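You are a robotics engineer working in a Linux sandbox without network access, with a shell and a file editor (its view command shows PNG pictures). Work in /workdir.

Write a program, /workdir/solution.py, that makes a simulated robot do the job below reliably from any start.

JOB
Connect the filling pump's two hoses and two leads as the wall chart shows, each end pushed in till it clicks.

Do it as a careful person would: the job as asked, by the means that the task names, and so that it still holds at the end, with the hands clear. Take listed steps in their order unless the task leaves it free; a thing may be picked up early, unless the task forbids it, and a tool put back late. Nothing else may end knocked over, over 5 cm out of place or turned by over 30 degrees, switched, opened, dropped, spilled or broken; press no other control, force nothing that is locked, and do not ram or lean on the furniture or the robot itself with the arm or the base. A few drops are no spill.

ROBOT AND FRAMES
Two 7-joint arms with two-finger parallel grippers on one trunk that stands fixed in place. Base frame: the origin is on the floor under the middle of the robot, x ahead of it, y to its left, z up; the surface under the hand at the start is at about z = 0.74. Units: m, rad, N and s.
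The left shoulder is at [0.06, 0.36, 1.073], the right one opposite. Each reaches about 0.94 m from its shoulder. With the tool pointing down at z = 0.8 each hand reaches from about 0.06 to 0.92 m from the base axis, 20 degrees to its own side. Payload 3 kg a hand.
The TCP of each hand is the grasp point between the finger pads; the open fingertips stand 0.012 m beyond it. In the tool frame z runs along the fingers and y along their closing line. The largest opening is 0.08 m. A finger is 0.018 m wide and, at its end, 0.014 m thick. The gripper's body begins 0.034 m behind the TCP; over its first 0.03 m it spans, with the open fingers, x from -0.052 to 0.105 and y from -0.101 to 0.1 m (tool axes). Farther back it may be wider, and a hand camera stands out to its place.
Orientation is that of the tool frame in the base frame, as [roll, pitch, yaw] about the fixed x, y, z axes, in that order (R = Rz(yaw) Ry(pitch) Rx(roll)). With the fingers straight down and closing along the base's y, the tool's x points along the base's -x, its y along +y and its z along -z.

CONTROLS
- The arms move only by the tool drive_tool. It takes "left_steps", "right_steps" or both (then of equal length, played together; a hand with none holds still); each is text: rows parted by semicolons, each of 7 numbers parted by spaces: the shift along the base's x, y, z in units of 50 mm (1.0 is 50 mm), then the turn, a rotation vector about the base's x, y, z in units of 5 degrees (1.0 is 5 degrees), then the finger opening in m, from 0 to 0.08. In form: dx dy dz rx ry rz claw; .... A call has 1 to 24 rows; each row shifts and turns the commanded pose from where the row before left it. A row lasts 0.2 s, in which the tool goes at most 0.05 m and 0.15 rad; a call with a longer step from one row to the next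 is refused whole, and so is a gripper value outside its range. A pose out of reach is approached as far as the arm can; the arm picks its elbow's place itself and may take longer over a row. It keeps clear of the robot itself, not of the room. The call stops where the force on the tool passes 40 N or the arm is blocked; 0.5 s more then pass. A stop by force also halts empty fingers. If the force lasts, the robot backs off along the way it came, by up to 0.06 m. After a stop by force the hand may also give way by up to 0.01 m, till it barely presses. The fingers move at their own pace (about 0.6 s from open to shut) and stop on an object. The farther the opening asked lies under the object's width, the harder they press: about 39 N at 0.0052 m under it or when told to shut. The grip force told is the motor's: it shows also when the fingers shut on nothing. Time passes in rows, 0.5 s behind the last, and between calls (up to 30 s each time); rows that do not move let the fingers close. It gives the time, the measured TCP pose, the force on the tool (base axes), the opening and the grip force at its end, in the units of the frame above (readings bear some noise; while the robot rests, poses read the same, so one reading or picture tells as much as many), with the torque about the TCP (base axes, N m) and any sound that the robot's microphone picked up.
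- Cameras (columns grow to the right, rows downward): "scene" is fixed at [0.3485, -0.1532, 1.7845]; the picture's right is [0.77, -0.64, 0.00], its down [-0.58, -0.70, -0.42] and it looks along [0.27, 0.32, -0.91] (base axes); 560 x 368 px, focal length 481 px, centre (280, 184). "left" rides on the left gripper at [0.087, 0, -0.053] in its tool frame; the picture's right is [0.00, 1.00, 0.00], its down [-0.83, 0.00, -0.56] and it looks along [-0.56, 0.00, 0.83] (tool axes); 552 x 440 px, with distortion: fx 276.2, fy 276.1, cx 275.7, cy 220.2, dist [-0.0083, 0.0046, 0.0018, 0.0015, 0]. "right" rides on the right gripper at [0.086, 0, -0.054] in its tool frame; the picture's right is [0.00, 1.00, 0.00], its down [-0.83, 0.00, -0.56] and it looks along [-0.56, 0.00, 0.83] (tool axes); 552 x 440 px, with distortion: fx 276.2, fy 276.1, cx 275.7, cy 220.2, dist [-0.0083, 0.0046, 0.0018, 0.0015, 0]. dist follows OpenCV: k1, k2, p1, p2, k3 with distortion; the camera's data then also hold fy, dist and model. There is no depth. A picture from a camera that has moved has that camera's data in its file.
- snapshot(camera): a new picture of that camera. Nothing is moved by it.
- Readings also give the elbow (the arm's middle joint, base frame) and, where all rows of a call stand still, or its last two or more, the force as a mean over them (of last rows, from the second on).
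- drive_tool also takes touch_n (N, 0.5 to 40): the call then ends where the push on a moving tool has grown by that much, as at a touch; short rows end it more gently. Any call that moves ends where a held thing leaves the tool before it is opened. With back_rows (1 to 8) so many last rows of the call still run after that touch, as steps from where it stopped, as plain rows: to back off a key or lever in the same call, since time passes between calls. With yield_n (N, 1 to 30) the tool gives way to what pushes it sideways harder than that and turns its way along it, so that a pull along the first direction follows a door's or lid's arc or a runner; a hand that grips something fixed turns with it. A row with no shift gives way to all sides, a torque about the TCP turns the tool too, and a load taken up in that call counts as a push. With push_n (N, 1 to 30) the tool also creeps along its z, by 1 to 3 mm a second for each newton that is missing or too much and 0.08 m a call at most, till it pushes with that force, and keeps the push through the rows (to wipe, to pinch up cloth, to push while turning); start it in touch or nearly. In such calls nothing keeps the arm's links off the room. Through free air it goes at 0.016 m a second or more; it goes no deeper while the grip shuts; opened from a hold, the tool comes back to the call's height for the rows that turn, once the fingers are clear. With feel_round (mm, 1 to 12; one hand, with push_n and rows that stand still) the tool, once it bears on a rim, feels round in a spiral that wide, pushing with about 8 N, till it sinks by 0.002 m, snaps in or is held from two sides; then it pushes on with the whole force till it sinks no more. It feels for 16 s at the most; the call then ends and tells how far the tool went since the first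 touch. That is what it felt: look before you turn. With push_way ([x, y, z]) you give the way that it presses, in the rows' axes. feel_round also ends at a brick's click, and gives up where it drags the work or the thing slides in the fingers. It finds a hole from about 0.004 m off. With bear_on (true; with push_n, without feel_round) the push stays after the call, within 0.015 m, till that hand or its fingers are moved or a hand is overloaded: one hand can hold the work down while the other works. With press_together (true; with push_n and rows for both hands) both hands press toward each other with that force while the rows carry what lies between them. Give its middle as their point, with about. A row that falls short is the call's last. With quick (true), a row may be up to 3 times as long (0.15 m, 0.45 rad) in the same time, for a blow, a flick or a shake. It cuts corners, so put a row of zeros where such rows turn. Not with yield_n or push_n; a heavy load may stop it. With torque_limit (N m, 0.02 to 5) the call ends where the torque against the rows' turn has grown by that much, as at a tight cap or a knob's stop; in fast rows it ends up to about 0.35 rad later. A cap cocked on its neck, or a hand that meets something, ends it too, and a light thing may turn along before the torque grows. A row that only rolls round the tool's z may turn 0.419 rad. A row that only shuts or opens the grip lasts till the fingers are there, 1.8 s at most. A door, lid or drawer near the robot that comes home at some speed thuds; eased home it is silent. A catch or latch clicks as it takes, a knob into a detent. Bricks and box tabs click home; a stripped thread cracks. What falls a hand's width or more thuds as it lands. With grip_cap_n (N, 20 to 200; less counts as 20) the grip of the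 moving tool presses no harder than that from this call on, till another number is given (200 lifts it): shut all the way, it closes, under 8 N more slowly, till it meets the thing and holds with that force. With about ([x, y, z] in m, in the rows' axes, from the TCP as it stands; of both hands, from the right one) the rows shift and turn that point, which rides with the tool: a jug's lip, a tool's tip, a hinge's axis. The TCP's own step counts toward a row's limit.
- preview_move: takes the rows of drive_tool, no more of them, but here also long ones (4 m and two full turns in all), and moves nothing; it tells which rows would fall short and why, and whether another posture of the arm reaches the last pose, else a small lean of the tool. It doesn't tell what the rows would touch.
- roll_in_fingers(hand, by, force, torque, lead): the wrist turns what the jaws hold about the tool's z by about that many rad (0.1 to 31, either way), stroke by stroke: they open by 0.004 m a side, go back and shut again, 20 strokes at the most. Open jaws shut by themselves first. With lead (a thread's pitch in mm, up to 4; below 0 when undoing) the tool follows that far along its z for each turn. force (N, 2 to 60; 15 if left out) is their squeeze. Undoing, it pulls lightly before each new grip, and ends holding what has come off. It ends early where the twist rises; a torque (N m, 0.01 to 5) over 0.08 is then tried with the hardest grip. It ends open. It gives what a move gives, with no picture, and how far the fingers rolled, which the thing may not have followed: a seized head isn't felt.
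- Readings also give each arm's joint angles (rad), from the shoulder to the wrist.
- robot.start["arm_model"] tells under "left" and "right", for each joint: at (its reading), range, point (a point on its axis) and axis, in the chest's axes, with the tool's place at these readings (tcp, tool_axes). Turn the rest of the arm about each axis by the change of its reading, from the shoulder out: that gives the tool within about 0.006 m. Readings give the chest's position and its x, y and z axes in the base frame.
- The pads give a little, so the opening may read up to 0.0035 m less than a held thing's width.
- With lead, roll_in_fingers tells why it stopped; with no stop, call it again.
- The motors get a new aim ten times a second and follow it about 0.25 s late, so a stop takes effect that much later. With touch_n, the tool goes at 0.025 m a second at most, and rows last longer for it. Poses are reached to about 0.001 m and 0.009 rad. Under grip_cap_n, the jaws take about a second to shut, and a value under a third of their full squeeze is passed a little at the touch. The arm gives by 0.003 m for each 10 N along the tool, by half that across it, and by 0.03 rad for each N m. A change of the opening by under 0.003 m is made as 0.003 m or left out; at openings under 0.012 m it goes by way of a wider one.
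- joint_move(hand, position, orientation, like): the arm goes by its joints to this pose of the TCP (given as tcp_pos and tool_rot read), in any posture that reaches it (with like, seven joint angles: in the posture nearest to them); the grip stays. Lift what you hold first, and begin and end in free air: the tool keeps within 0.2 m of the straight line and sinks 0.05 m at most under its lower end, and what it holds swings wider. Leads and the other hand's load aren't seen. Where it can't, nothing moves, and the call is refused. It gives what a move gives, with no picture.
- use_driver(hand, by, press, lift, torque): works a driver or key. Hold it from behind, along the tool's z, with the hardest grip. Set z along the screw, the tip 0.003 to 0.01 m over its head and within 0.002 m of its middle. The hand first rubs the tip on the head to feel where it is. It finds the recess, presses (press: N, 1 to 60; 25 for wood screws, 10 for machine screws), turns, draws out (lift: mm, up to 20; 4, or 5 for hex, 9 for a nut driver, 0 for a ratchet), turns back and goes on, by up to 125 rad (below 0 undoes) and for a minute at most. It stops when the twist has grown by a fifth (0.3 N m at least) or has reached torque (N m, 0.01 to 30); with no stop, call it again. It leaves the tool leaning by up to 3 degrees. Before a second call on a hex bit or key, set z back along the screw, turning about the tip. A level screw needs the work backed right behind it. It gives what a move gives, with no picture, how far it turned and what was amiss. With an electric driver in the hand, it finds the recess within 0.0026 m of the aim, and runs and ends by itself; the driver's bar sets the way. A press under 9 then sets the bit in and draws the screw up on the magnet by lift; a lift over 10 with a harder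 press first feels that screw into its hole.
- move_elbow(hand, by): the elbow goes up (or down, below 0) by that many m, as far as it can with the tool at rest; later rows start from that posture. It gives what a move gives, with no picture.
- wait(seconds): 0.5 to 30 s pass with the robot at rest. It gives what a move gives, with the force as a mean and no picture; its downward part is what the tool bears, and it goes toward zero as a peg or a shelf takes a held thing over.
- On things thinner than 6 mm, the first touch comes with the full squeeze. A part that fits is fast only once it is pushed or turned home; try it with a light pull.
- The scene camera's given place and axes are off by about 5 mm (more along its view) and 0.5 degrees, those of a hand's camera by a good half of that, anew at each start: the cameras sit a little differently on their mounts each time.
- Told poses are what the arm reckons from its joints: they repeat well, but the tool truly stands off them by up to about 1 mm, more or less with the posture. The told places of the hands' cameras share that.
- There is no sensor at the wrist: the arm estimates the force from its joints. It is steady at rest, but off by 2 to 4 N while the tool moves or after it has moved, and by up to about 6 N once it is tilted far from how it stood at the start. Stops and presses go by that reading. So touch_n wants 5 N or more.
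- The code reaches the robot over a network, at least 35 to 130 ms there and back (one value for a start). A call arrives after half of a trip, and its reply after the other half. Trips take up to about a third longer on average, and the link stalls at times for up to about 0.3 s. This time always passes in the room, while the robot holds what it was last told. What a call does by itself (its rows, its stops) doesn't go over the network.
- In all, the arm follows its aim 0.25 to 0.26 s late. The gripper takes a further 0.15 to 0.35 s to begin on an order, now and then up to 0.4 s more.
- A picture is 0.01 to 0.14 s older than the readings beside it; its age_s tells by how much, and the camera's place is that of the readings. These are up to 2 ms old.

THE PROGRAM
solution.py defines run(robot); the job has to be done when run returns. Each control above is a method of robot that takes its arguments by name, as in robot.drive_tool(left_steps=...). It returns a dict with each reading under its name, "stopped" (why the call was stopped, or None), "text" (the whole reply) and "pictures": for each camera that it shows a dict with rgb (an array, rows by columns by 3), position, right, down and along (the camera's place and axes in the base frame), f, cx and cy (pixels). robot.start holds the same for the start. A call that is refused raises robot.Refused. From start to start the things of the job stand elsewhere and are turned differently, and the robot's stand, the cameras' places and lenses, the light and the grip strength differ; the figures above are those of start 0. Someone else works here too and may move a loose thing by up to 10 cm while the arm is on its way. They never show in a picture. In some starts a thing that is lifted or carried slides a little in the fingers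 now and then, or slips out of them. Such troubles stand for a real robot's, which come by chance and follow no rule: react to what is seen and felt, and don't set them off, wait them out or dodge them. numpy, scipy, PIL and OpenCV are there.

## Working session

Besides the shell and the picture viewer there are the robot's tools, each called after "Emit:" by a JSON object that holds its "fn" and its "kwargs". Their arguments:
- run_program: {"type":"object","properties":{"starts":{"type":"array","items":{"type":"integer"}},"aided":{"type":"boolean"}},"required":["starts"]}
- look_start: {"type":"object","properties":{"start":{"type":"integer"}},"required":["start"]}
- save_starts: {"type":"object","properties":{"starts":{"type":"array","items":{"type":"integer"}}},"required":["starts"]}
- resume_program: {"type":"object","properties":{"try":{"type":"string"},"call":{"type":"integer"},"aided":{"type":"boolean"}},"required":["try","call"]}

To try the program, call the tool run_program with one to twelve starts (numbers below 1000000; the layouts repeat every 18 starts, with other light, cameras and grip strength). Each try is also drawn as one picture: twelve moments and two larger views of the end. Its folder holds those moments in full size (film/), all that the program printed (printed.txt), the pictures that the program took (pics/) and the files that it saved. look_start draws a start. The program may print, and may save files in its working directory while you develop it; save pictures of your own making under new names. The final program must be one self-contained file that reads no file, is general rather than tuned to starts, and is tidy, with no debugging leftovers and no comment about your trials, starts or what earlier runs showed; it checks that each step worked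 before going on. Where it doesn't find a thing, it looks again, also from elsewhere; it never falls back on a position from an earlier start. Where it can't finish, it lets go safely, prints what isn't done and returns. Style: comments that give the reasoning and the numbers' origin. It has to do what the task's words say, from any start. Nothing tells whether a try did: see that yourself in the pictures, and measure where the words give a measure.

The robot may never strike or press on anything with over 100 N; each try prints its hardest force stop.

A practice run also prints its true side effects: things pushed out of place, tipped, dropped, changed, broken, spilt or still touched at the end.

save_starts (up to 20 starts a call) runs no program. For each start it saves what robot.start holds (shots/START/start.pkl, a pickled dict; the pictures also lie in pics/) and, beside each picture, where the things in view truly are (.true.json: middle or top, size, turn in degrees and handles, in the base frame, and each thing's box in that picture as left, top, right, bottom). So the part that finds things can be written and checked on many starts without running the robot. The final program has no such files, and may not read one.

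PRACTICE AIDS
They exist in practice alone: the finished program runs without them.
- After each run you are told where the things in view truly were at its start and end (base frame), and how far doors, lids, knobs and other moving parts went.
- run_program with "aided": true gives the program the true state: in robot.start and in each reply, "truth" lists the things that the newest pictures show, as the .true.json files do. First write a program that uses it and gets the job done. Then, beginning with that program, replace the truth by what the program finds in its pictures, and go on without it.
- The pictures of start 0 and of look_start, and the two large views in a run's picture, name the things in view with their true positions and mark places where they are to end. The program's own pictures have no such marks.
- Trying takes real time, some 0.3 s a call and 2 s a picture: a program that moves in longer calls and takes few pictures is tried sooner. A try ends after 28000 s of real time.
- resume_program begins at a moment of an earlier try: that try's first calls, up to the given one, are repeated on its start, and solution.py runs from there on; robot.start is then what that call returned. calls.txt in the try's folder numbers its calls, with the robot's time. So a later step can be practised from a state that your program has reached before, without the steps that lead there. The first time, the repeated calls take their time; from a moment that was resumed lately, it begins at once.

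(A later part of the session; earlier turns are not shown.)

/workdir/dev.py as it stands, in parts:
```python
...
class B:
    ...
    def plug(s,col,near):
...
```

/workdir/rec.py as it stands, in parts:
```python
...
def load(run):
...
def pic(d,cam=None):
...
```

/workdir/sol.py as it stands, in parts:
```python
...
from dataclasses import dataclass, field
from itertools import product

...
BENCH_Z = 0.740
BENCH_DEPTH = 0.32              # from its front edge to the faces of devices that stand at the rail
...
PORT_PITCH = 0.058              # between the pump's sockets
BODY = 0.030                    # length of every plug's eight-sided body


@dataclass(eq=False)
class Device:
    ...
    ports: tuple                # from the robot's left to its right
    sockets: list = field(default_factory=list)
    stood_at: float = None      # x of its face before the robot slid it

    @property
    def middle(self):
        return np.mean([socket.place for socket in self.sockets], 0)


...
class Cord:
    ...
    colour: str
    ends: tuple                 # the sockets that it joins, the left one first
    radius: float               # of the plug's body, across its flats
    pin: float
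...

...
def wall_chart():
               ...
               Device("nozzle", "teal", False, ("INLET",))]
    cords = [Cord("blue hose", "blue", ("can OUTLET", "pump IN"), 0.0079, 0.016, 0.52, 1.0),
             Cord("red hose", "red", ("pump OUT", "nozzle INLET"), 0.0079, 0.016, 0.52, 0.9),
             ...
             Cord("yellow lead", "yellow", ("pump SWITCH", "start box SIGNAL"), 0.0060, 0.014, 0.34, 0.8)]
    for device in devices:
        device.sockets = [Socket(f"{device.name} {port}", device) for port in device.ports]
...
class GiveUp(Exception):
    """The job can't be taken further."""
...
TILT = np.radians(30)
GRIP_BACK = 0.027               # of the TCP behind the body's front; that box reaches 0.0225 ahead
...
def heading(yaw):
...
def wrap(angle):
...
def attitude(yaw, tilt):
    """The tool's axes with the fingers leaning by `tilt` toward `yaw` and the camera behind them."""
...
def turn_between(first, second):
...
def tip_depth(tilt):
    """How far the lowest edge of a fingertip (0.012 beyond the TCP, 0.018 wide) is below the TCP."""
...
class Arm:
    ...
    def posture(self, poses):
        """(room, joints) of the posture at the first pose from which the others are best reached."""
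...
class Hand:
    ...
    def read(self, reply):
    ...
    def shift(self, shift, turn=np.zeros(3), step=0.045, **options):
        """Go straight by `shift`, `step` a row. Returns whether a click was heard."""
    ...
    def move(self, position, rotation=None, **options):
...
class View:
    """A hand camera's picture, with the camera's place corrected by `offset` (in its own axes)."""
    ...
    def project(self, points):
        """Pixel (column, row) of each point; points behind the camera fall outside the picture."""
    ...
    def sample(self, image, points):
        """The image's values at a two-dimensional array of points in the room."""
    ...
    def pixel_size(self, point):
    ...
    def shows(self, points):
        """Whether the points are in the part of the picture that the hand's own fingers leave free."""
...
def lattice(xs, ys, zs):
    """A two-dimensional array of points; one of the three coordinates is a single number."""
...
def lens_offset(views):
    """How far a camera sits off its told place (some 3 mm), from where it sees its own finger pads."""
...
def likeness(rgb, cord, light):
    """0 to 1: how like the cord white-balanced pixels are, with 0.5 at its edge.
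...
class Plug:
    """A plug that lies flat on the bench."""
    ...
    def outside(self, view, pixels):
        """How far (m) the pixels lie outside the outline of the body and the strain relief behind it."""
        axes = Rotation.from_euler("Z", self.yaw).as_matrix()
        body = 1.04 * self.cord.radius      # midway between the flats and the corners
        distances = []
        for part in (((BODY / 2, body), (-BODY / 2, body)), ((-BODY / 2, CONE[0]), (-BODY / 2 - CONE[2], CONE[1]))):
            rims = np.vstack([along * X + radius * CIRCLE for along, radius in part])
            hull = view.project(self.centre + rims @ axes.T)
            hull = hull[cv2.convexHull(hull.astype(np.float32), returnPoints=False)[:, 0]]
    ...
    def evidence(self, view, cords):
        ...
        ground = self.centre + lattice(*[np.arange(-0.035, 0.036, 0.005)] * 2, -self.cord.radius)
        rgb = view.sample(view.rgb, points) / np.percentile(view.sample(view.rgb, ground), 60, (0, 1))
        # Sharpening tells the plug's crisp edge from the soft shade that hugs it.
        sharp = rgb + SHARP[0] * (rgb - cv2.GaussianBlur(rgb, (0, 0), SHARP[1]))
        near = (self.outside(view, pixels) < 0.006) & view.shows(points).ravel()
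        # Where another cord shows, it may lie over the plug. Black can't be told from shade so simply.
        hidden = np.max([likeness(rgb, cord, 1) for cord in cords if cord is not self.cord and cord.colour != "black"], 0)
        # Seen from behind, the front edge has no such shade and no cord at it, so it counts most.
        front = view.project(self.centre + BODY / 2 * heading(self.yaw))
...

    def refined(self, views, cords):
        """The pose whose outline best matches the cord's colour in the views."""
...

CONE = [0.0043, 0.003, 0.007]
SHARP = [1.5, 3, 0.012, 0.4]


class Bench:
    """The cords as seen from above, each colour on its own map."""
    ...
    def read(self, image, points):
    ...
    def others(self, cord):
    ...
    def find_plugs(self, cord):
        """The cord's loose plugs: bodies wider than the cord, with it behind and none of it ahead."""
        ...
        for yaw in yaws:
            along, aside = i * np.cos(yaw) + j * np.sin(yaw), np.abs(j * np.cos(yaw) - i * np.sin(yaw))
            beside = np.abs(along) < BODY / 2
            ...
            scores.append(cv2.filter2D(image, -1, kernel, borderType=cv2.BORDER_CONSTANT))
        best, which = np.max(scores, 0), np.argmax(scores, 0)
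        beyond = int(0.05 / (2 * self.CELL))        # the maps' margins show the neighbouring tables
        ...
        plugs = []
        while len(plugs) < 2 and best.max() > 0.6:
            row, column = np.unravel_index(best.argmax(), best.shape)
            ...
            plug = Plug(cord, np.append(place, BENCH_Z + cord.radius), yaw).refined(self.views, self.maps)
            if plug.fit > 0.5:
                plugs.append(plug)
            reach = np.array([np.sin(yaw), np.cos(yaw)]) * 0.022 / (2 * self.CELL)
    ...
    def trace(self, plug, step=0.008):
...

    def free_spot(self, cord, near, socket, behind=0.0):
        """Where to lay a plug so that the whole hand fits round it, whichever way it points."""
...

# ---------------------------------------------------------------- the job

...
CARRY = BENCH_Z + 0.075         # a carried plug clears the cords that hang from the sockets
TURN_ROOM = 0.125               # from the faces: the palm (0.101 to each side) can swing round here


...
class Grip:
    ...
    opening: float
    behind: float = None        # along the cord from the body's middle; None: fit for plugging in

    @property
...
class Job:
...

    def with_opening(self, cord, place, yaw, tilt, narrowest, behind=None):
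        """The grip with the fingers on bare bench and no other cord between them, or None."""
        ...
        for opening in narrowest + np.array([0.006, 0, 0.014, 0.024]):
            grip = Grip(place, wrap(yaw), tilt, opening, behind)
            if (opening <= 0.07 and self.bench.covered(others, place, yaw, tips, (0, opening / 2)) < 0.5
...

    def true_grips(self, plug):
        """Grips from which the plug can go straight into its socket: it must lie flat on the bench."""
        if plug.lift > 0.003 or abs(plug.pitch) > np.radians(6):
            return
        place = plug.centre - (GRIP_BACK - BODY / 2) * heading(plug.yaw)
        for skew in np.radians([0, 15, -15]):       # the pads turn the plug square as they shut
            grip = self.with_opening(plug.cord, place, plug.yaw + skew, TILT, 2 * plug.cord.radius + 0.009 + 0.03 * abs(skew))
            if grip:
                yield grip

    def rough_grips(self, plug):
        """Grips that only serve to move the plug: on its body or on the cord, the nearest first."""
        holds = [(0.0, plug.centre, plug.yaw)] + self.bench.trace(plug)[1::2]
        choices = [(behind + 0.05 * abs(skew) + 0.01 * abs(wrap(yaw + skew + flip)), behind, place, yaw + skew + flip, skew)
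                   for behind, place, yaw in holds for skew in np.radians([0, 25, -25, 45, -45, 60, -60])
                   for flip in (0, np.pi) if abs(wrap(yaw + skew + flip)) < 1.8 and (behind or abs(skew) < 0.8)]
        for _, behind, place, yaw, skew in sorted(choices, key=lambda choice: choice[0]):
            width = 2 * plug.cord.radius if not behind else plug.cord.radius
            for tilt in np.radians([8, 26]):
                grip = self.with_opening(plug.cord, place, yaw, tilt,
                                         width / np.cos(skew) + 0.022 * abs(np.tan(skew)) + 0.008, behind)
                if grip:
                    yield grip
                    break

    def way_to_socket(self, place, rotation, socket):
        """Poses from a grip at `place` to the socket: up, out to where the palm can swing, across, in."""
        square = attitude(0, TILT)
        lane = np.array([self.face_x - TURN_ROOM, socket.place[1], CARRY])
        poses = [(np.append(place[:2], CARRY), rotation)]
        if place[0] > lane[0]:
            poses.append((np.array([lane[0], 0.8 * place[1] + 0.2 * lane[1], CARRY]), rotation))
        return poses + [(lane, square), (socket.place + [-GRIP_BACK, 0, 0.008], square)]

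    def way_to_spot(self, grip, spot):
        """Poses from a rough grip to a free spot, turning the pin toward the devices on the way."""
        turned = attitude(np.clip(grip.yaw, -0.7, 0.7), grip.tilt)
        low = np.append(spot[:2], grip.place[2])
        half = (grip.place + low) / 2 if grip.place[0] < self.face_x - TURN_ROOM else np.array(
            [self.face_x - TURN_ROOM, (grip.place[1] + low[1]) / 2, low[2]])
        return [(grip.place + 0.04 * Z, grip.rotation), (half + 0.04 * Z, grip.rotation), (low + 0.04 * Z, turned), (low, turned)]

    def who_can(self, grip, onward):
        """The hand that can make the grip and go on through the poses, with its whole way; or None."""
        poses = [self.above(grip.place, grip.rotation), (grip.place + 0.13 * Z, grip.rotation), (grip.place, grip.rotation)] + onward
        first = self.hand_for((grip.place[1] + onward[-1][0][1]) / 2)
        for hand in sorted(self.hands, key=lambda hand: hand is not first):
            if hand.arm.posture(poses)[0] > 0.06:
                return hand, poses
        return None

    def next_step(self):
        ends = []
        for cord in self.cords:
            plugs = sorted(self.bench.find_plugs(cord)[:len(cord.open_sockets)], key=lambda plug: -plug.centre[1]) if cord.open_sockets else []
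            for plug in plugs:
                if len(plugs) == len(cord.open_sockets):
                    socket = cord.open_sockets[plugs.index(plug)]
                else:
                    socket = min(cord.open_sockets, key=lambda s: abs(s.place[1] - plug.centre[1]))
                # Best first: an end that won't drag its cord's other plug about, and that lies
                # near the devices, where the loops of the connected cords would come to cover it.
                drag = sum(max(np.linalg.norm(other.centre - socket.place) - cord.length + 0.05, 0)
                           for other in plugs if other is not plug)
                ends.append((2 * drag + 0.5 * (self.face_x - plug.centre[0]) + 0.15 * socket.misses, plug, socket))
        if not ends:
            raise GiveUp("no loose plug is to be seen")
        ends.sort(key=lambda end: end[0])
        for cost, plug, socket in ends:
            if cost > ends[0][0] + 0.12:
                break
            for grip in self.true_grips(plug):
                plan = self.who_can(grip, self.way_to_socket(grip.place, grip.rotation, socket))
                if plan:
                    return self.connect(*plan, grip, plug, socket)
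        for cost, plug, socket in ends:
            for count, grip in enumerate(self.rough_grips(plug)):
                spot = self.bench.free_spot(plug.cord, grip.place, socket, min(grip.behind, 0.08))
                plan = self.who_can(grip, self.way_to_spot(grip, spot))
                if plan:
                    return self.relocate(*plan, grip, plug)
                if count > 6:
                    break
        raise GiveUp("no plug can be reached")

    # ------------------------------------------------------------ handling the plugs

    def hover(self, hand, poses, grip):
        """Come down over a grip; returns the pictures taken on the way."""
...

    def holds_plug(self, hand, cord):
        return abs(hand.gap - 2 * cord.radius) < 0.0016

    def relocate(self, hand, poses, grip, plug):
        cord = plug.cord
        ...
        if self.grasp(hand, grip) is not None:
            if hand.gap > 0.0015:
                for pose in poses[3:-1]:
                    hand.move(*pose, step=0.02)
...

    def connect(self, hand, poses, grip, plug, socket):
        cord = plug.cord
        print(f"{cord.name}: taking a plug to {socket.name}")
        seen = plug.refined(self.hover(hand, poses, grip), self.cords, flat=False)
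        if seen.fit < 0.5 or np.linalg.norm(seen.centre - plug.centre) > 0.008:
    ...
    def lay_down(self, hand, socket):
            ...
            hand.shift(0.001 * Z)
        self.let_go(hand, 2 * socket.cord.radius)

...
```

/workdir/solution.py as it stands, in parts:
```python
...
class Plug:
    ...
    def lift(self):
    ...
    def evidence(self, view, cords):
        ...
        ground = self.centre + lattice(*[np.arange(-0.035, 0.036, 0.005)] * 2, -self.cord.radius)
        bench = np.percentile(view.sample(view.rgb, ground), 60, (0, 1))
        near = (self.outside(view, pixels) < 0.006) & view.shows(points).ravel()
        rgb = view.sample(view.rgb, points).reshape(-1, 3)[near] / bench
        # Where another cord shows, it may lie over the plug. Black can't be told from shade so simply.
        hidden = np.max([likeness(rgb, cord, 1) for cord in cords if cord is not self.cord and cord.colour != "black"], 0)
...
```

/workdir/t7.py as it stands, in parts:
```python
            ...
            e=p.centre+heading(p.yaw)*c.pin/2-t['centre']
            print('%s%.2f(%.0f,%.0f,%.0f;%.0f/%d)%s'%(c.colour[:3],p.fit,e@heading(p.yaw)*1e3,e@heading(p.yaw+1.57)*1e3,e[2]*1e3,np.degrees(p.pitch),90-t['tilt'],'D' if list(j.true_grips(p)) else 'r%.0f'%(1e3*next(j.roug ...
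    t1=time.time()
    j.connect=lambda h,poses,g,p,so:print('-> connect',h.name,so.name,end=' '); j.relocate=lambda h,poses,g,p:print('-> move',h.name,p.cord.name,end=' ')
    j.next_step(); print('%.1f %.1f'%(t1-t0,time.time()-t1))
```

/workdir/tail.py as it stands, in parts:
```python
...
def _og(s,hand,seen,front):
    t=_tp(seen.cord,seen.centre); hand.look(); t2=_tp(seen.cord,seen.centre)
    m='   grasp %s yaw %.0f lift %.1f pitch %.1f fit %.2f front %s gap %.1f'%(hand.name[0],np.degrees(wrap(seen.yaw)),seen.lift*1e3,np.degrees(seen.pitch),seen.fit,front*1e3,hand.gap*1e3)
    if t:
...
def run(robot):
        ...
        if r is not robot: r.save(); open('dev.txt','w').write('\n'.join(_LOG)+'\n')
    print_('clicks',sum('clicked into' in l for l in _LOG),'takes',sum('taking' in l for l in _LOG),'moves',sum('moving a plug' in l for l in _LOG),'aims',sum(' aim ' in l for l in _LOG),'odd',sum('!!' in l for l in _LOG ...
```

View /workdir/v/d.png

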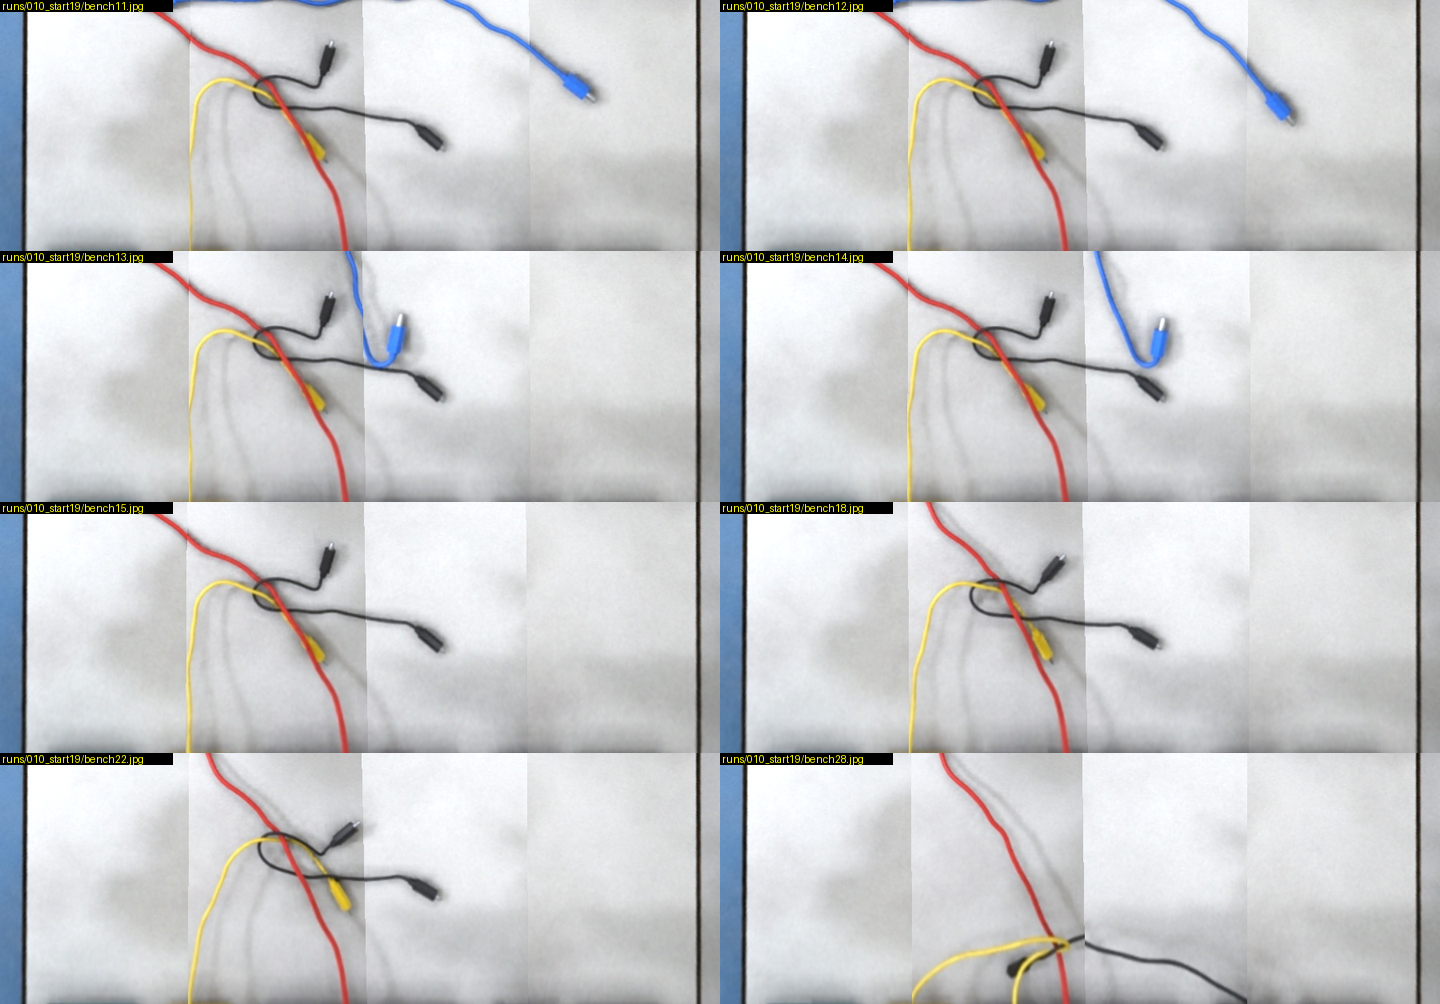

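```bash
cd /workdir; python3 - <<'E'
s=open('sol.py').read()
s=s.replace('''        rgb = view.sample(view.rgb, points) / np.percentile(view.sample(view.rgb, ground), 60, (0, 1))
        # Sharpening tells the plug's crisp edge from the soft shade that hugs it.
        sharp = rgb + SHARP[0] * (rgb - cv2.GaussianBlur(rgb, (0, 0), SHARP[1]))
        near = (self.outside(view, pixels) < 0.006) & view.shows(points).ravel()
''','''        bench = np.percentile(view.sample(view.rgb, ground), 60, (0, 1))
        near = (self.outside(view, pixels) < 0.006) & view.shows(points).ravel()
        pixels, rgb = pixels[near], view.sample(view.rgb, points).reshape(-1, 3)[near] / bench
''')
a=s.index("        # Seen from behind, the front edge has no"); b=s.index("    def refined(self, views, cords):")
s=s[:a]+'''        # Shade and the cord blur the plug's rear; its front edge is clean, so that counts most.
        front = view.project(self.centre + BODY / 2 * heading(self.yaw))
        weight = np.where(np.linalg.norm(pixels - front, axis=1) * view.pixel_size(self.centre) < 0.012, 1, 0.4)
        return pixels, likeness(rgb, self.cord, 1), weight * (1 - hidden)

'''+s[b:]
s=s.replace('''CONE = [0.0043, 0.003, 0.007]
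SHARP = [1.5, 3, 0.012, 0.4]


''','')
s=s.replace('''        body = 1.04 * self.cord.radius      # midway between the flats and the corners
        distances = []
        for part in (((BODY / 2, body), (-BODY / 2, body)), ((-BODY / 2, CONE[0]), (-BODY / 2 - CONE[2], CONE[1]))):
''','''        body = 1.04 * self.cord.radius      # midway between the flats and the corners
        front = BODY / 2 + 0.0017           # in a picture the colour bleeds a little beyond the edge
        distances = []
        for part in (((front, body), (-BODY / 2, body)), ((-BODY / 2, 0.0043), (-BODY / 2 - 0.007, 0.003))):
''')
open('sol.py','w').write(s)
E
cat > ld.py <<'E'
from sol import *
import rec
np.set_printoptions(precision=3,suppress=True,linewidth=190)
class R: pass
def job_at(run,call,log=None):
    """Job with the survey that ended at `call`."""
    log=log or rec.load(run); r=R(); r.start=log[0][2]; j=Job(r); S=[]
    for h in j.hands:
        ps=[d for n,k,d in log[1:] if h.name in d['pictures']][:4]
        h.lens_offset=lens_offset([View(rec.pic(d,h.name),np.zeros(3)) for d in ps])
    off={h.name:h.lens_offset for h in j.hands}
    ids=[i for i in range(call) if log[i][0]=='snapshot'][-4:]
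    V=[View(rec.pic(log[i][2]),off[log[i][1]['camera']]) for i in ids]
    return j,V,log
E
cat > t13.py <<'E'
from ld import *
j,V,log=job_at('runs/010_start19',432)
b=Bench(V,j.cords,.722,.105)
import sol
old=Plug.refined
def rf(s,*a):
    p=old(s,*a); print(s.cord.name,s.centre,np.degrees(s.yaw),'->',p.centre,np.degrees(p.yaw),p.fit); return p
Plug.refined=rf
for c in j.cords: b.find_plugs(c)
E
python3 t13.py
```

```text
blue hose [0.538 0.35  0.748] 40.0 -> [0.535 0.348 0.748] 41.12876283095312 0.9156906425885938
blue hose [0.51  0.334 0.748] 210.00000000000003 -> [0.52  0.331 0.748] 233.03643532300023 0.4161529056490324
blue hose [0.516 0.322 0.748] 220.0 -> [0.51  0.332 0.748] 215.3898762218156 0.4288874662708467
blue hose [0.418 0.224 0.748] 239.99999999999997 -> [0.413 0.231 0.748] 222.83998951551334 0.36132030092802864
blue hose [0.444 0.27  0.748] 59.99999999999999 -> [0.448 0.261 0.748] 40.25873012846831 0.3155386812604133
blue hose [0.462 0.274 0.748] 239.99999999999997 -> [0.452 0.279 0.748] 228.10362930219478 0.3929494509324738
blue hose [ 0.412 -0.132  0.748] 90.0 -> [ 0.412 -0.132  0.748] 90.0 0
blue hose [0.486 0.299 0.748] 29.999999999999996 -> [0.482 0.309 0.748] 47.129910010954156 0.39897653619925755
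red hose [0.684 0.084 0.748] 180.0 -> [0.718 0.073 0.748] 163.3407205295292 0.0
red hose [0.577 0.024 0.748] 220.0 -> [0.572 0.035 0.748] 214.54492585057602 0.11249853004181265
red hose [0.618 0.06  0.748] 40.0 -> [0.597 0.049 0.748] 28.356667361216957 0.0
red hose [0.534 0.01  0.748] 40.0 -> [0.541 0.003 0.748] 28.671101565143683 0.3627620392397664
red hose [0.638 0.058 0.748] 220.0 -> [0.655 0.078 0.748] 219.91678295209712 0.0
red hose [ 0.478 -0.076  0.748] 260.0 -> [ 0.467 -0.077  0.748] 244.61619192759858 0.4299467242007139
red hose [ 0.464 -0.078  0.748] 80.0 -> [ 0.474 -0.081  0.748] 60.071008360329714 0.3902302335780117
red hose [ 0.51  -0.024  0.748] 239.99999999999997 -> [ 0.506 -0.017  0.748] 214.28046327228054 0.2586503397003196
red hose [ 0.43  -0.148  0.748] 50.0 -> [ 0.422 -0.139  0.748] 62.410195010507884 0.40153398105145327
red hose [ 0.492 -0.028  0.748] 220.0 -> [ 0.501 -0.033  0.748] 241.4897176486545 0.22399513449279415
red hose [0.672 0.07  0.748] 200.0 -> [0.697 0.088 0.748] 188.01885978554222 0.0
red hose [ 0.446 -0.108  0.748] 220.0 -> [ 0.454 -0.114  0.748] 237.28801277194023 0.31077324146854773
black lead [0.478 0.062 0.746] 160.0 -> [0.481 0.06  0.746] 166.36905974912878 0.6637751307132848
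black lead [0.579 0.192 0.746] 50.0 -> [0.577 0.188 0.746] 49.81195268490631 0.6683642922388887
yellow lead [0.599 0.052 0.746] 29.999999999999996 -> [0.587 0.041 0.746] 40.50208978488718 0.8540551173298849
yellow lead [ 0.508 -0.042  0.746] 239.99999999999997 -> [ 0.515 -0.042  0.746] 255.683287384168 0.2995089987578102
yellow lead [ 0.579 -0.104  0.746] 0.0 -> [ 0.557 -0.11   0.746] 9.175765476983933 0.0
```

```bash
cd /workdir; cat > t14.py <<'E'
from ld import *
j,V,log=job_at('runs/010_start19',72); j.face_x=.722
for h in j.hands:
  print(h.name, 'rows x,y ; cols yaw -150..150')
  for x in(.43,.52,.60):
    for y in np.array([-.15,0.05,.25,.45])*h.side+(0.1 if h.side<0 else 0.05):
        row=[]
        for yaw in np.radians(range(-150,151,30)):
            g=Grip(np.array([x,y,.755]),yaw,TILT,.03)
            poses=[j.above(g.place,g.rotation),(g.place+.13*Z,g.rotation),(g.place,g.rotation)]
            r0,q=h.arm.posture(poses)
            r1,_=h.arm.posture(poses+[(np.array([.6,y,CARRY]),attitude(0,TILT))]) if r0>0 else (-1,0)
            k=np.minimum(q-h.arm.low,h.arm.high-q).argmin()+1 if q is not None else 0
            row.append('%2d/%2d:%d'%(max(r0*100,-1),max(r1*100,-1),k))
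        print('%.2f %5.2f'%(x,y),' '.join(row))
E
time python3 t14.py
```

```text
left rows x,y ; cols yaw -150..150
0.43 -0.10 99/58:4 90/54:4 76/40:4 60/47:4 25/25:4 31/31:7 26/26:7 26/26:7 -1/-1:0 -1/-1:0 67/-1:2
0.43  0.10 69/50:4 53/25:4 39/37:4 28/25:4 25/23:4 15/15:4 37/32:4 -1/-1:0 -1/-1:0 -1/-1:0 65/-1:7
0.43  0.30 53/38:4 42/38:4 28/27:4 20/20:4 12/12:4 10/10:4  8/ 8:4 17/17:4 15/15:7 -1/-1:0 13/-1:7
0.43  0.50 56/56:7 60/55:4 48/48:4 34/34:4 26/26:4 18/18:4 17/17:4  9/-1:4 22/-1:4  4/-1:7 -1/-1:0
0.52 -0.10 83/60:2 92/60:4 85/55:4 38/38:6 38/38:6 42/42:7 28/28:7 26/26:7 -1/-1:0 -1/-1:0 45/-1:2
0.52  0.10 99/26:4 81/26:4 65/25:4 54/25:4  6/ 6:4 23/23:4 34/34:7 17/17:7  4/ 4:7 -1/-1:0 73/-1:7
0.52  0.30 80/40:4 71/37:4 56/38:4 42/41:4 31/31:4 22/22:4 20/17:4 32/12:4 -1/-1:0 -1/-1:0 33/-1:7
0.52  0.50 61/58:7 85/57:4 74/56:4 58/57:4 45/45:4 34/34:4 -1/-1:0 30/-1:4 16/-1:7 -1/-1:0  7/-1:7
0.60 -0.10 62/61:2 77/61:2 83/61:4 57/53:6 50/50:6 50/50:7 29/29:7 33/33:7 -1/-1:0 -1/-1:0 -1/-1:0
0.60  0.10 90/25:4 98/25:4 81/25:4 67/26:4 56/24:4 33/33:4 31/31:7 27/27:7 17/17:7 -1/-1:0 64/-1:7
0.60  0.30 85/43:7 93/40:4 74/39:4 57/42:4 44/26:4 39/39:4 34/19:4 21/14:7  0/ 0:7 -1/-1:0 40/-1:7
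0.60  0.50 66/58:7 94/57:7 94/56:4 74/56:4 58/57:4 46/46:4 22/22:4 46/ 5:7 18/ 9:7  8/ 8:7 17/-1:7
right rows x,y ; cols yaw -150..150
0.43  0.25 -1/-1:0 -1/-1:0 -1/-1:0 14/14:7 25/25:7 28/28:7 69/65:6 48/48:6 73/35:6 81/34:2 70/33:2
0.43  0.05 77/-1:7 -1/-1:0 -1/-1:0 20/20:7 29/29:7 40/40:7 18/18:4 48/54:4 66/56:4 79/51:4 97/48:4
0.43 -0.15 52/-1:7 -1/-1:0 -1/-1:0  8/ 8:7 26/26:4  3/ 3:4 26/26:4 26/29:4 34/32:4 48/34:4 62/34:4
0.43 -0.35  2/-1:7 -1/-1:0 27/14:4 13/ 9:4  9/ 9:4  9/ 9:4 12/12:4 22/22:4 30/26:4 44/25:4 54/27:4
0.52  0.25 -1/-1:0 -1/-1:0 -1/-1:0 -1/-1:0 26/26:7 49/49:7 71/64:6 62/48:6 71/37:2 64/35:2 42/35:4
0.52  0.05 57/-1:2 -1/-1:0  3/ 3:7 25/25:7 42/42:7 28/28:7 27/27:4 29/30:4 87/47:4 98/52:4 91/55:2
0.52 -0.15 63/-1:7 -1/-1:0 -1/-1:0  4/ 4:7 28/28:7 14/14:4 28/20:4 49/34:4 61/34:4 76/34:4 93/34:4
0.52 -0.35 29/-1:7 -1/-1:0 -1/-1:0 37/10:4 12/10:4 -1/-1:0 32/32:4 43/31:4 58/27:4 73/28:4 75/30:7
0.60  0.25 -1/-1:0 -1/-1:0 -1/-1:0 -1/-1:0 -1/-1:0 51/51:7 57/57:2 57/49:6 54/40:2 32/32:2 -1/-1:0
0.60  0.05 32/-1:2 -1/-1:0  4/ 4:7 25/25:7 25/25:7 42/42:7 41/41:6 54/47:4 90/55:4 84/58:4 72/59:2
0.60 -0.15 66/-1:7 -1/-1:0 16/16:7 30/30:7 26/26:7 26/26:4 50/27:4 62/34:4 77/34:4 96/26:4 94/29:7
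0.60 -0.35 31/-1:7 -1/-1:0 -1/-1:0 27/ 8:7 25/12:4 46/46:4 45/35:4 58/30:4 76/29:4 95/30:4 80/32:7
real	0m41.448s
user	0m41.058s
sys	0m0.246s
```

```bash
cd /workdir; cp sol.py parts/sol_v1.py; python3 - <<'E'
s=open('sol.py').read()
def rep(a,b,n=1):
    global s
    assert s.count(a)>=1,a
    s=s.replace(a,b)
def cut(a,b,new):
    global s
    i=s.index(a); j=s.index(b,i); s=s[:i]+new+s[j:]

# ---- cords: outer socket first
rep('''    ends: tuple                 # the sockets that it joins, the left one first
''','''    ends: tuple                 # the sockets that it joins, the pump's last
    side: int                   # 1 if it serves a device to the pump's left, -1 if to its right
''')
rep('''    sockets: list = field(default_factory=list)

    @property
    def open_sockets(self):''','''    sockets: list = field(default_factory=list)
    lifts: int = 0              # how often it was lifted clear of the others

    @property
    def open_sockets(self):''')
cut('    cords = [Cord("blue hose"','    for device in devices:','''    cords = [Cord("black lead", "black", ("12 V unit DC", "pump POWER"), 1, 0.0060, 0.010, 0.34, 0.92),
             Cord("yellow lead", "yellow", ("start box SIGNAL", "pump SWITCH"), -1, 0.0060, 0.014, 0.34, 0.8),
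             Cord("blue hose", "blue", ("can OUTLET", "pump IN"), 1, 0.0079, 0.016, 0.52, 1.0),
             Cord("red hose", "red", ("nozzle INLET", "pump OUT"), -1, 0.0079, 0.016, 0.52, 0.9)]
''')

# ---- finding plugs
cut('''            along, aside = i * np.cos(yaw)''','''        best, which =''','''            along, aside = i * np.cos(yaw) + j * np.sin(yaw), j * np.cos(yaw) - i * np.sin(yaw)
            body, off = np.abs(along) < BODY / 2, np.abs(aside)
            left, right, beside, ahead, behind = (
                cv2.filter2D(image, -1, (zone / zone.sum()).astype(np.float32), borderType=cv2.BORDER_CONSTANT)
                for zone in (body & (np.abs(aside - cord.radius + 0.0015) < 0.0015),
                             body & (np.abs(aside + cord.radius - 0.0015) < 0.0015),
                             body & (np.abs(off - cord.radius - 0.0055) < 0.0025),
                             (np.abs(along - BODY / 2 - 0.009) < 0.006) & (off < 0.005),
                             (np.abs(along + BODY / 2 + 0.009) < 0.006) & (off < 0.0025)))
            scores.append(np.minimum(left, right) - 0.8 * beside - 0.6 * ahead + 0.3 * behind)
''')
rep("while len(plugs) < 2 and best.max() > 0.6:","while len(plugs) < len(cord.open_sockets) and best.max() > 0.5:")
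rep("            if plug.fit > 0.5:\n","            if plug.fit > 0.5:      # true plugs reach 0.6 to 0.9, a plain stretch of hose 0.4\n")

cut('    def free_spot(self','# ---------------------------------------------------------------- the job','''    def lies_free(self, plugs):
        """Whether a cord shows without a break from plug to plug, so that nothing lies across it."""
        if len(plugs) < 2:
            return False
        pieces = ndimage.label(self.maps[plugs[0].cord] > 0.45, np.ones((3, 3)))[0]
        first, second = (pieces[tuple(((plug.centre[:2] - self.corner) / self.CELL).astype(int))] for plug in plugs)
        return first == second != 0

    def crowding(self, cord, spots, yaw, along):
        """By how much other cords come nearer than the fingers need to the lines through the spots."""
        clear = cv2.distanceTransform((self.others(cord) < 0.5).astype(np.uint8), cv2.DIST_L2, 3) * self.CELL
        gaps = [self.read(clear, spots + distance * heading(yaw)) for distance in np.linspace(*along, 6)]
        return np.mean(np.maximum(0.042 - np.array(gaps), 0) ** 2, 0) ** 0.5

    def free_spots(self, socket, near):
        """(place, yaw) at which to lay a plug for a true grip, the best first."""
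        cord = socket.cord
        spots = lattice(self.face_x - np.arange(TURN_ROOM, BENCH_DEPTH - 0.06, 0.005),
                        self.middle_y + np.arange(-0.35, 0.35, 0.005), BENCH_Z + cord.radius).reshape(-1, 3)
        cost = np.linalg.norm(spots - near, axis=1) + 0.6 * np.linalg.norm(spots - socket.place, axis=1)
        anchor = cord.sockets[0] if socket is cord.sockets[1] else None
        if anchor:      # the cord must still reach, with some to spare for its bends
            cost += 20 * np.maximum(np.linalg.norm(spots - anchor.place, axis=1) - cord.length + 0.03, 0)
        # An arm takes a plug easily if it points across the body, but hardly if it points outward.
        choices = []
        for yaw in np.radians([-80, -45] if anchor else [30]) * cord.side:
            total = cost + 15 * self.crowding(cord, spots, yaw, (-0.045, 0.03))
            choices.append((total.min(), spots[total.argmin()], yaw))
        return [choice[1:] for choice in sorted(choices, key=lambda choice: choice[0])]

    def far_spot(self, cord, spot):
        """Where to land the cord's other plug when the first is to lie at `spot`."""
        xs = self.face_x - np.arange(0.14, BENCH_DEPTH - 0.06, 0.005)
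        yaws = cord.side * np.arccos((spot[0] - xs) / cord.length)
        spots = spot - (cord.length + BODY) * heading(yaws)
        # That plug will be dragged up to 0.12 along when the first one is taken to its socket.
        return spots[(self.crowding(cord, spots, yaws, (0, 0.13)) + 0.02 * np.abs(xs - self.face_x + 0.2)).argmin()]


''')
rep('''TURN_ROOM = 0.125               # from the faces: the palm (0.101 to each side) can swing round here
''','')
rep('''BODY = 0.030                    # length of every plug's eight-sided body
''','''BODY = 0.030                    # length of every plug's eight-sided body
TURN_ROOM = 0.125               # from the faces: the hand (0.117 to the camera's end) can swing round here
''')

cut('    def true_grips(self','    def rough_grips','''    def true_grips(self, plug):
        """Grips from which the plug can go straight into its socket: it must lie flat on the bench."""
        if self.bench.covered(self.bench.others(plug.cord), plug.centre, plug.yaw, (-0.02, 0.02), (0, 0.004)) > 0.5:
            return
        place = plug.centre - (GRIP_BACK - BODY / 2) * heading(plug.yaw)
        for skew in np.radians([0, 15, -15]):       # the pads turn the plug square as they shut
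            grip = self.with_opening(plug.cord, place, plug.yaw + skew, TILT, 2 * plug.cord.radius + 0.009 + 0.03 * abs(skew))
            if grip:
                yield grip

''')
cut('    def rough_grips','    def who_can','''    def rough_grips(self, plug):
        """Grips that only serve to move the plug: on its body or on the cord, the nearest first."""
        holds = [(0.0, plug.centre, plug.yaw)] + self.bench.trace(plug)[1::2]
        choices = [(behind + 0.05 * abs(skew), behind, place, yaw + skew, skew) for behind, place, yaw in holds
                   for skew in np.radians([0, 25, -25, 45, -45, 60, -60]) if behind or abs(skew) < 0.8]
        for _, behind, place, yaw, skew in sorted(choices, key=lambda choice: choice[0]):
            width = (plug.cord.radius if behind else 2 * plug.cord.radius) / np.cos(skew) + 0.022 * abs(np.tan(skew))
            for flip in (0, np.pi):
                grips = (self.with_opening(plug.cord, place, yaw + flip, tilt, width + 0.008, behind, skew)
                         for tilt in np.radians([8, 26]))
                yield from islice(filter(None, grips), 1)

    def way_to_socket(self, place, rotation, socket):
        """Poses from a grip at `place` to the socket: up, out to where the palm can swing, across, in.

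        The turn is ended close to the socket, so that the cord's bow stays well on the bench."""
        square = attitude(0, TILT)
        lane = np.array([self.face_x - 0.085, socket.place[1], CARRY])
        poses = [(np.append(place[:2], CARRY), rotation)]
        if place[0] > self.face_x - TURN_ROOM and abs(turn_between(rotation, square)[2]) > 0.6:
            poses.append((np.array([self.face_x - TURN_ROOM, place[1], CARRY]), rotation))
        half = Rotation.from_rotvec(0.6 * turn_between(rotation, square)).as_matrix() @ rotation
        middle = poses[-1][0] + 0.6 * (lane - poses[-1][0])
        middle[0] = min(middle[0], self.face_x - TURN_ROOM)
        return poses + [(middle, half), (lane, square), (socket.place + [-GRIP_BACK, 0, 0.008], square)]

    def way_to_spot(self, grip, plug, spot, yaw, clear):
        """Poses that take a roughly held plug to a spot, or None; with `clear`, by way of a high lift."""
        turn = wrap(yaw - plug.yaw)
        low = spot + Rotation.from_euler("Z", turn).apply(grip.place - plug.centre)
        low[0] = min(low[0], self.face_x - TURN_ROOM)
        # Shutting on a skew, the pads turn the cord toward their own line.
        end = Grip(low, grip.yaw + wrap(turn - grip.skew / 2), grip.tilt, grip.opening)
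        if not self.fits(end):
            return None
        up = (0.045 + min(grip.behind, 0.1) / 2) * Z
        out = np.append(min(grip.place[0], self.face_x - TURN_ROOM), grip.place[1:])
        poses = [(grip.place + up, grip.rotation), (out + up, grip.rotation)]
        if clear:
            # The cord is drawn up till it hangs free, then laid from its far end on. Going down
            # more slowly than along keeps it pulled: pushed, it would slide off or curl up.
            top = (plug.cord.length - grip.behind + 0.07) * Z
            far = self.bench.far_spot(plug.cord, spot) + 0.04 * heading(yaw)
            above = np.append(self.face_x - 0.19, out[1:])
            poses += [(place, end.rotation) for place in (above + top, far + top, far + 0.58 * (low - far + top))]
        return poses + [(low + up, end.rotation), (low, end.rotation)]

''')
rep("from itertools import product","from itertools import islice, product")
rep('''    behind: float = None        # along the cord from the body's middle; None: fit for plugging in
''','''    behind: float = 0.0         # along the cord from the body's middle
    skew: float = 0.0           # of the hand against the cord
''')
rep("def with_opening(self, cord, place, yaw, tilt, narrowest, behind=None):","def with_opening(self, cord, place, yaw, tilt, narrowest, behind=0.0, skew=0.0):")
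rep("grip = Grip(place, wrap(yaw), tilt, opening, behind)","grip = Grip(place, wrap(yaw), tilt, opening, behind, skew)")

cut('    def next_step(self):','    # ------------------------------------------------------------ handling the plugs','''    def next_step(self):
        """Handle one plug. The leads come first, as the hoses' wider loops would cover them."""
        waiting = [cord for cord in self.cords if cord.open_sockets]
        plugs = {cord: sorted(self.bench.find_plugs(cord), key=lambda plug: -cord.side * plug.centre[1]) for cord in waiting}
        covered = {cord: len(cord.open_sockets) == 2 and not self.bench.lies_free(plugs[cord]) for cord in waiting}
        waiting.sort(key=lambda cord: (cord.open_sockets[0].misses // 4, cord.length, len(cord.open_sockets),
                                       -cord.lifts, covered[cord]))
        for cord in waiting:
            # The outer end goes in first: that pulls the cord, where the other way would push it.
            socket = cord.open_sockets[0]
            # Carried back over a cord that lies on it, its second end would hook that cord.
            if covered[cord] and cord.lifts < 2 and any(self.try_to_move(plug, socket, True) for plug in plugs[cord]):
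                return
            if plugs[cord] and (self.try_to_connect(plugs[cord][0], socket) or self.try_to_move(plugs[cord][0], socket, False)):
                return
        raise GiveUp("no plug can be reached")

    def try_to_connect(self, plug, socket):
        for grip in self.true_grips(plug):
            plan = self.who_can(grip, self.way_to_socket(grip.place, grip.rotation, socket))
            if plan:
                self.connect(*plan, grip, plug, socket)
                return True
        return False

    def try_to_move(self, plug, socket, clear):
        spots = self.bench.free_spots(socket, plug.centre)
        for grip in islice(self.rough_grips(plug), 16):
            for spot, yaw in spots:
                way = self.way_to_spot(grip, plug, spot, yaw, clear)
                plan = way and self.who_can(grip, way)
                if plan:
                    self.relocate(*plan, grip, plug, clear)
                    return True
        return False

''')
cut('    def relocate(self','    def connect(self','''    def relocate(self, hand, poses, grip, plug, clear):
        cord = plug.cord
        print(f"{cord.name}: " + ("lifting it clear of the others" if clear else "moving a plug to a free spot"))
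        view = self.hover(hand, poses, grip)[0]
        spot = np.append(grip.place[:2], BENCH_Z + cord.radius / 2) + lattice(*[np.arange(-0.004, 0.0041, 0.001)] * 2, 0)
        bench = np.median(view.rgb[:280], (0, 1))
        if view.shows(spot).all() and likeness(view.sample(view.rgb, spot) / bench, cord, 1).max() < 0.5:
            return self.rise(hand)      # it has been moved: survey again
        if self.grasp(hand, grip) is None or not self.holds(hand):
            self.failed_grips.append(grip)
        else:
            for pose in poses[3:-1]:
                hand.move(*pose, step=0.02)
                if not self.holds(hand):
                    break
            else:
                self.touch_down(hand, *poses[-1])
                hand.shift(0.001 * Z)
                cord.lifts += clear
        self.let_go(hand, 0.008)

''')
rep('''    def holds_plug(self, hand, cord):''','''    def holds(self, hand):
        return hand.gap > 0.0012

    def holds_plug(self, hand, cord):''')
rep("self.cords, flat=False)","self.cords)")
cut("        if hand.gap > 0.0015:\n            lane","        self.let_go(hand, 2 * socket.cord.radius)",'''        if self.holds(hand):
            lane = np.array([min(hand.position[0], self.face_x - TURN_ROOM), hand.position[1], CARRY])
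            hand.move(lane, step=0.02)
            spot, yaw = self.bench.free_spots(socket, np.append(lane[:2], BENCH_Z))[0]
            spot, rotation = np.append(spot[:2], BENCH_Z + tip_depth(TILT)), attitude(np.clip(yaw, -0.4, 0.4), TILT)
            hand.move(spot + 0.04 * Z, rotation, step=0.02)
            self.touch_down(hand, spot, rotation)
            hand.shift(0.001 * Z)
''')
open('sol.py','w').write(s)

s=open('tail.py').read()
rep("""m='   grasp %s yaw %.0f lift %.1f pitch %.1f fit %.2f front %s gap %.1f'%(hand.name[0],np.degrees(wrap(seen.yaw)),seen.lift*1e3,np.degrees(seen.pitch),seen.fit""","""m='   grasp %s yaw %.0f fit %.2f front %s gap %.1f'%(hand.name[0],np.degrees(wrap(seen.yaw)),seen.fit""")
rep("""sum('moving a plug' in l for l in _LOG),""","""sum('moving a plug' in l for l in _LOG),'lifts',sum('lifting' in l for l in _LOG),""")
rep("_N=[0]\n","""_rl=Job.relocate
def _rl2(s,hand,poses,grip,plug,clear):
    _log('   plan plug',plug.centre[:2]*1e3,'yaw %.0f fit %.2f'%(np.degrees(wrap(plug.yaw)),plug.fit),'to',poses[-1][0][:2]*1e3,'far' if clear else '',poses[-4][0]*1e3 if clear else ''); _rl(s,hand,poses,grip,plug,clear)
Job.relocate=_rl2
_N=[0]
""")
open('tail.py','w').write(s)

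s=open('t7.py').read()
cut("            print('%s%.2f(","    t1=time","            print('%s%.2f(%.0f,%.0f)%s'%(c.colour[:3],p.fit,e@heading(p.yaw)*1e3,e@heading(p.yaw+1.57)*1e3,'D' if list(j.true_grips(p)) else 'r%.0f'%(1e3*next(j.rough_grips(p),Grip(0,0,0,0,9)).behind)),end=' ')\n        print('FREE' if j.bench.lies_free(j.bench.find_plugs(c)) else 'cov',end=' | ')\n")
rep("lambda h,poses,g,p:print('-> move',h.name,p.cord.name,end=' ')","lambda h,poses,g,p,c:print('-> lift' if c else '-> move',h.name,p.cord.name,'%.0f'%np.degrees(g.yaw),g.behind,end=' ')")
open('t7.py','w').write(s)
E
time python3 t7.py
```

```text
18 bla0.77(-3,-1)r47 bla0.81(-1,1)r0 cov | yel0.79(-1,1)r9000 yel0.88(-2,-2)r0 cov | blu0.77(-2,-1)r31 blu0.89(0,-1)D FREE | red0.86(-2,-2)D red0.83(-1,1)D cov | -> lift left black lead 30 0.0 8.8 3.7
19 bla0.77(-3,-1)r175 bla0.82(0,1)r31 cov | yel0.90(0,1)D yel0.79(-5,-2)r9000 cov | blu0.88(0,-0)D blu0.86(-4,-1)D FREE | red0.87(-3,-1)r0 red0.86(-1,1)D FREE | -> lift left black lead 72 0.175 9.2 6.4
20 bla0.79(-4,1)D bla0.66(-3,0)r9000 cov | yel0.70(-0,-0)D yel0.60(-96,37)r9000 cov | blu0.74(-3,-1)D blu0.90(-4,0)D cov | red0.75(-4,1)r127 red0.87(-5,0)D cov | -> lift left black lead 83 0.0 7.5 3.2
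21 bla0.82(-0,0)D bla0.76(-3,1)r31 FREE | yel0.89(-0,0)D yel0.83(-5,1)r0 cov | blu0.90(-2,0)D blu0.87(-0,-0)r0 FREE | red0.83(-4,0)r31 red0.88(1,-0)D FREE | -> move left black lead 92 0.031 9.9 3.4
22 bla0.80(-2,-1)D bla0.76(-0,1)r31 cov | yel0.88(-1,1)r207 yel0.80(-3,-2)r127 FREE | blu0.91(-1,1)D blu0.90(-3,-2)D FREE | red0.86(-2,0)r0 red0.82(-3,-1)r31 cov | -> move right yellow lead -62 0.207 7.4 3.6
23 bla0.76(0,1)D bla0.80(-4,-2)D FREE | yel0.90(-1,2)D yel0.66(-4,-1)r239 FREE | blu0.90(-1,2)r0 blu0.87(-6,-2)D FREE | red0.91(-1,1)D red0.75(-5,-1)r47 FREE | -> connect left 12 V unit DC 7.3 3.5
24 bla0.72(0,1)D bla0.80(-3,-1)D cov | yel0.84(-5,-1)r0 yel0.86(1,0)r0 cov | blu0.89(-3,-2)D blu0.86(1,-1)D FREE | red0.88(-3,-2)D red0.80(3,1)r95 FREE | -> lift left black lead 75 0.0 6.7 3.3
25 bla0.81(-2,1)D bla0.66(-0,3)r0 cov | yel0.63(-28,81)r9000 yel0.89(-1,1)r31 cov | blu0.89(-3,1)r0 blu0.85(-2,-0)r0 cov | red0.89(-1,1)D red0.77(-3,0)r127 cov | -> lift left black lead 83 0.0 6.9 3.3
26 bla0.79(-3,-2)r9000 bla0.83(-1,2)D cov | yel0.64(154,-47)r9000 yel0.87(-4,-3)D cov | blu0.86(-4,-1)D blu0.89(-1,1)D cov | red0.88(-3,-2)D red0.89(-1,0)D FREE | -> lift left black lead 88 0.0 7.0 3.5
real	2m2.220s
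user	2m0.578s
sys	0m1.560s
```

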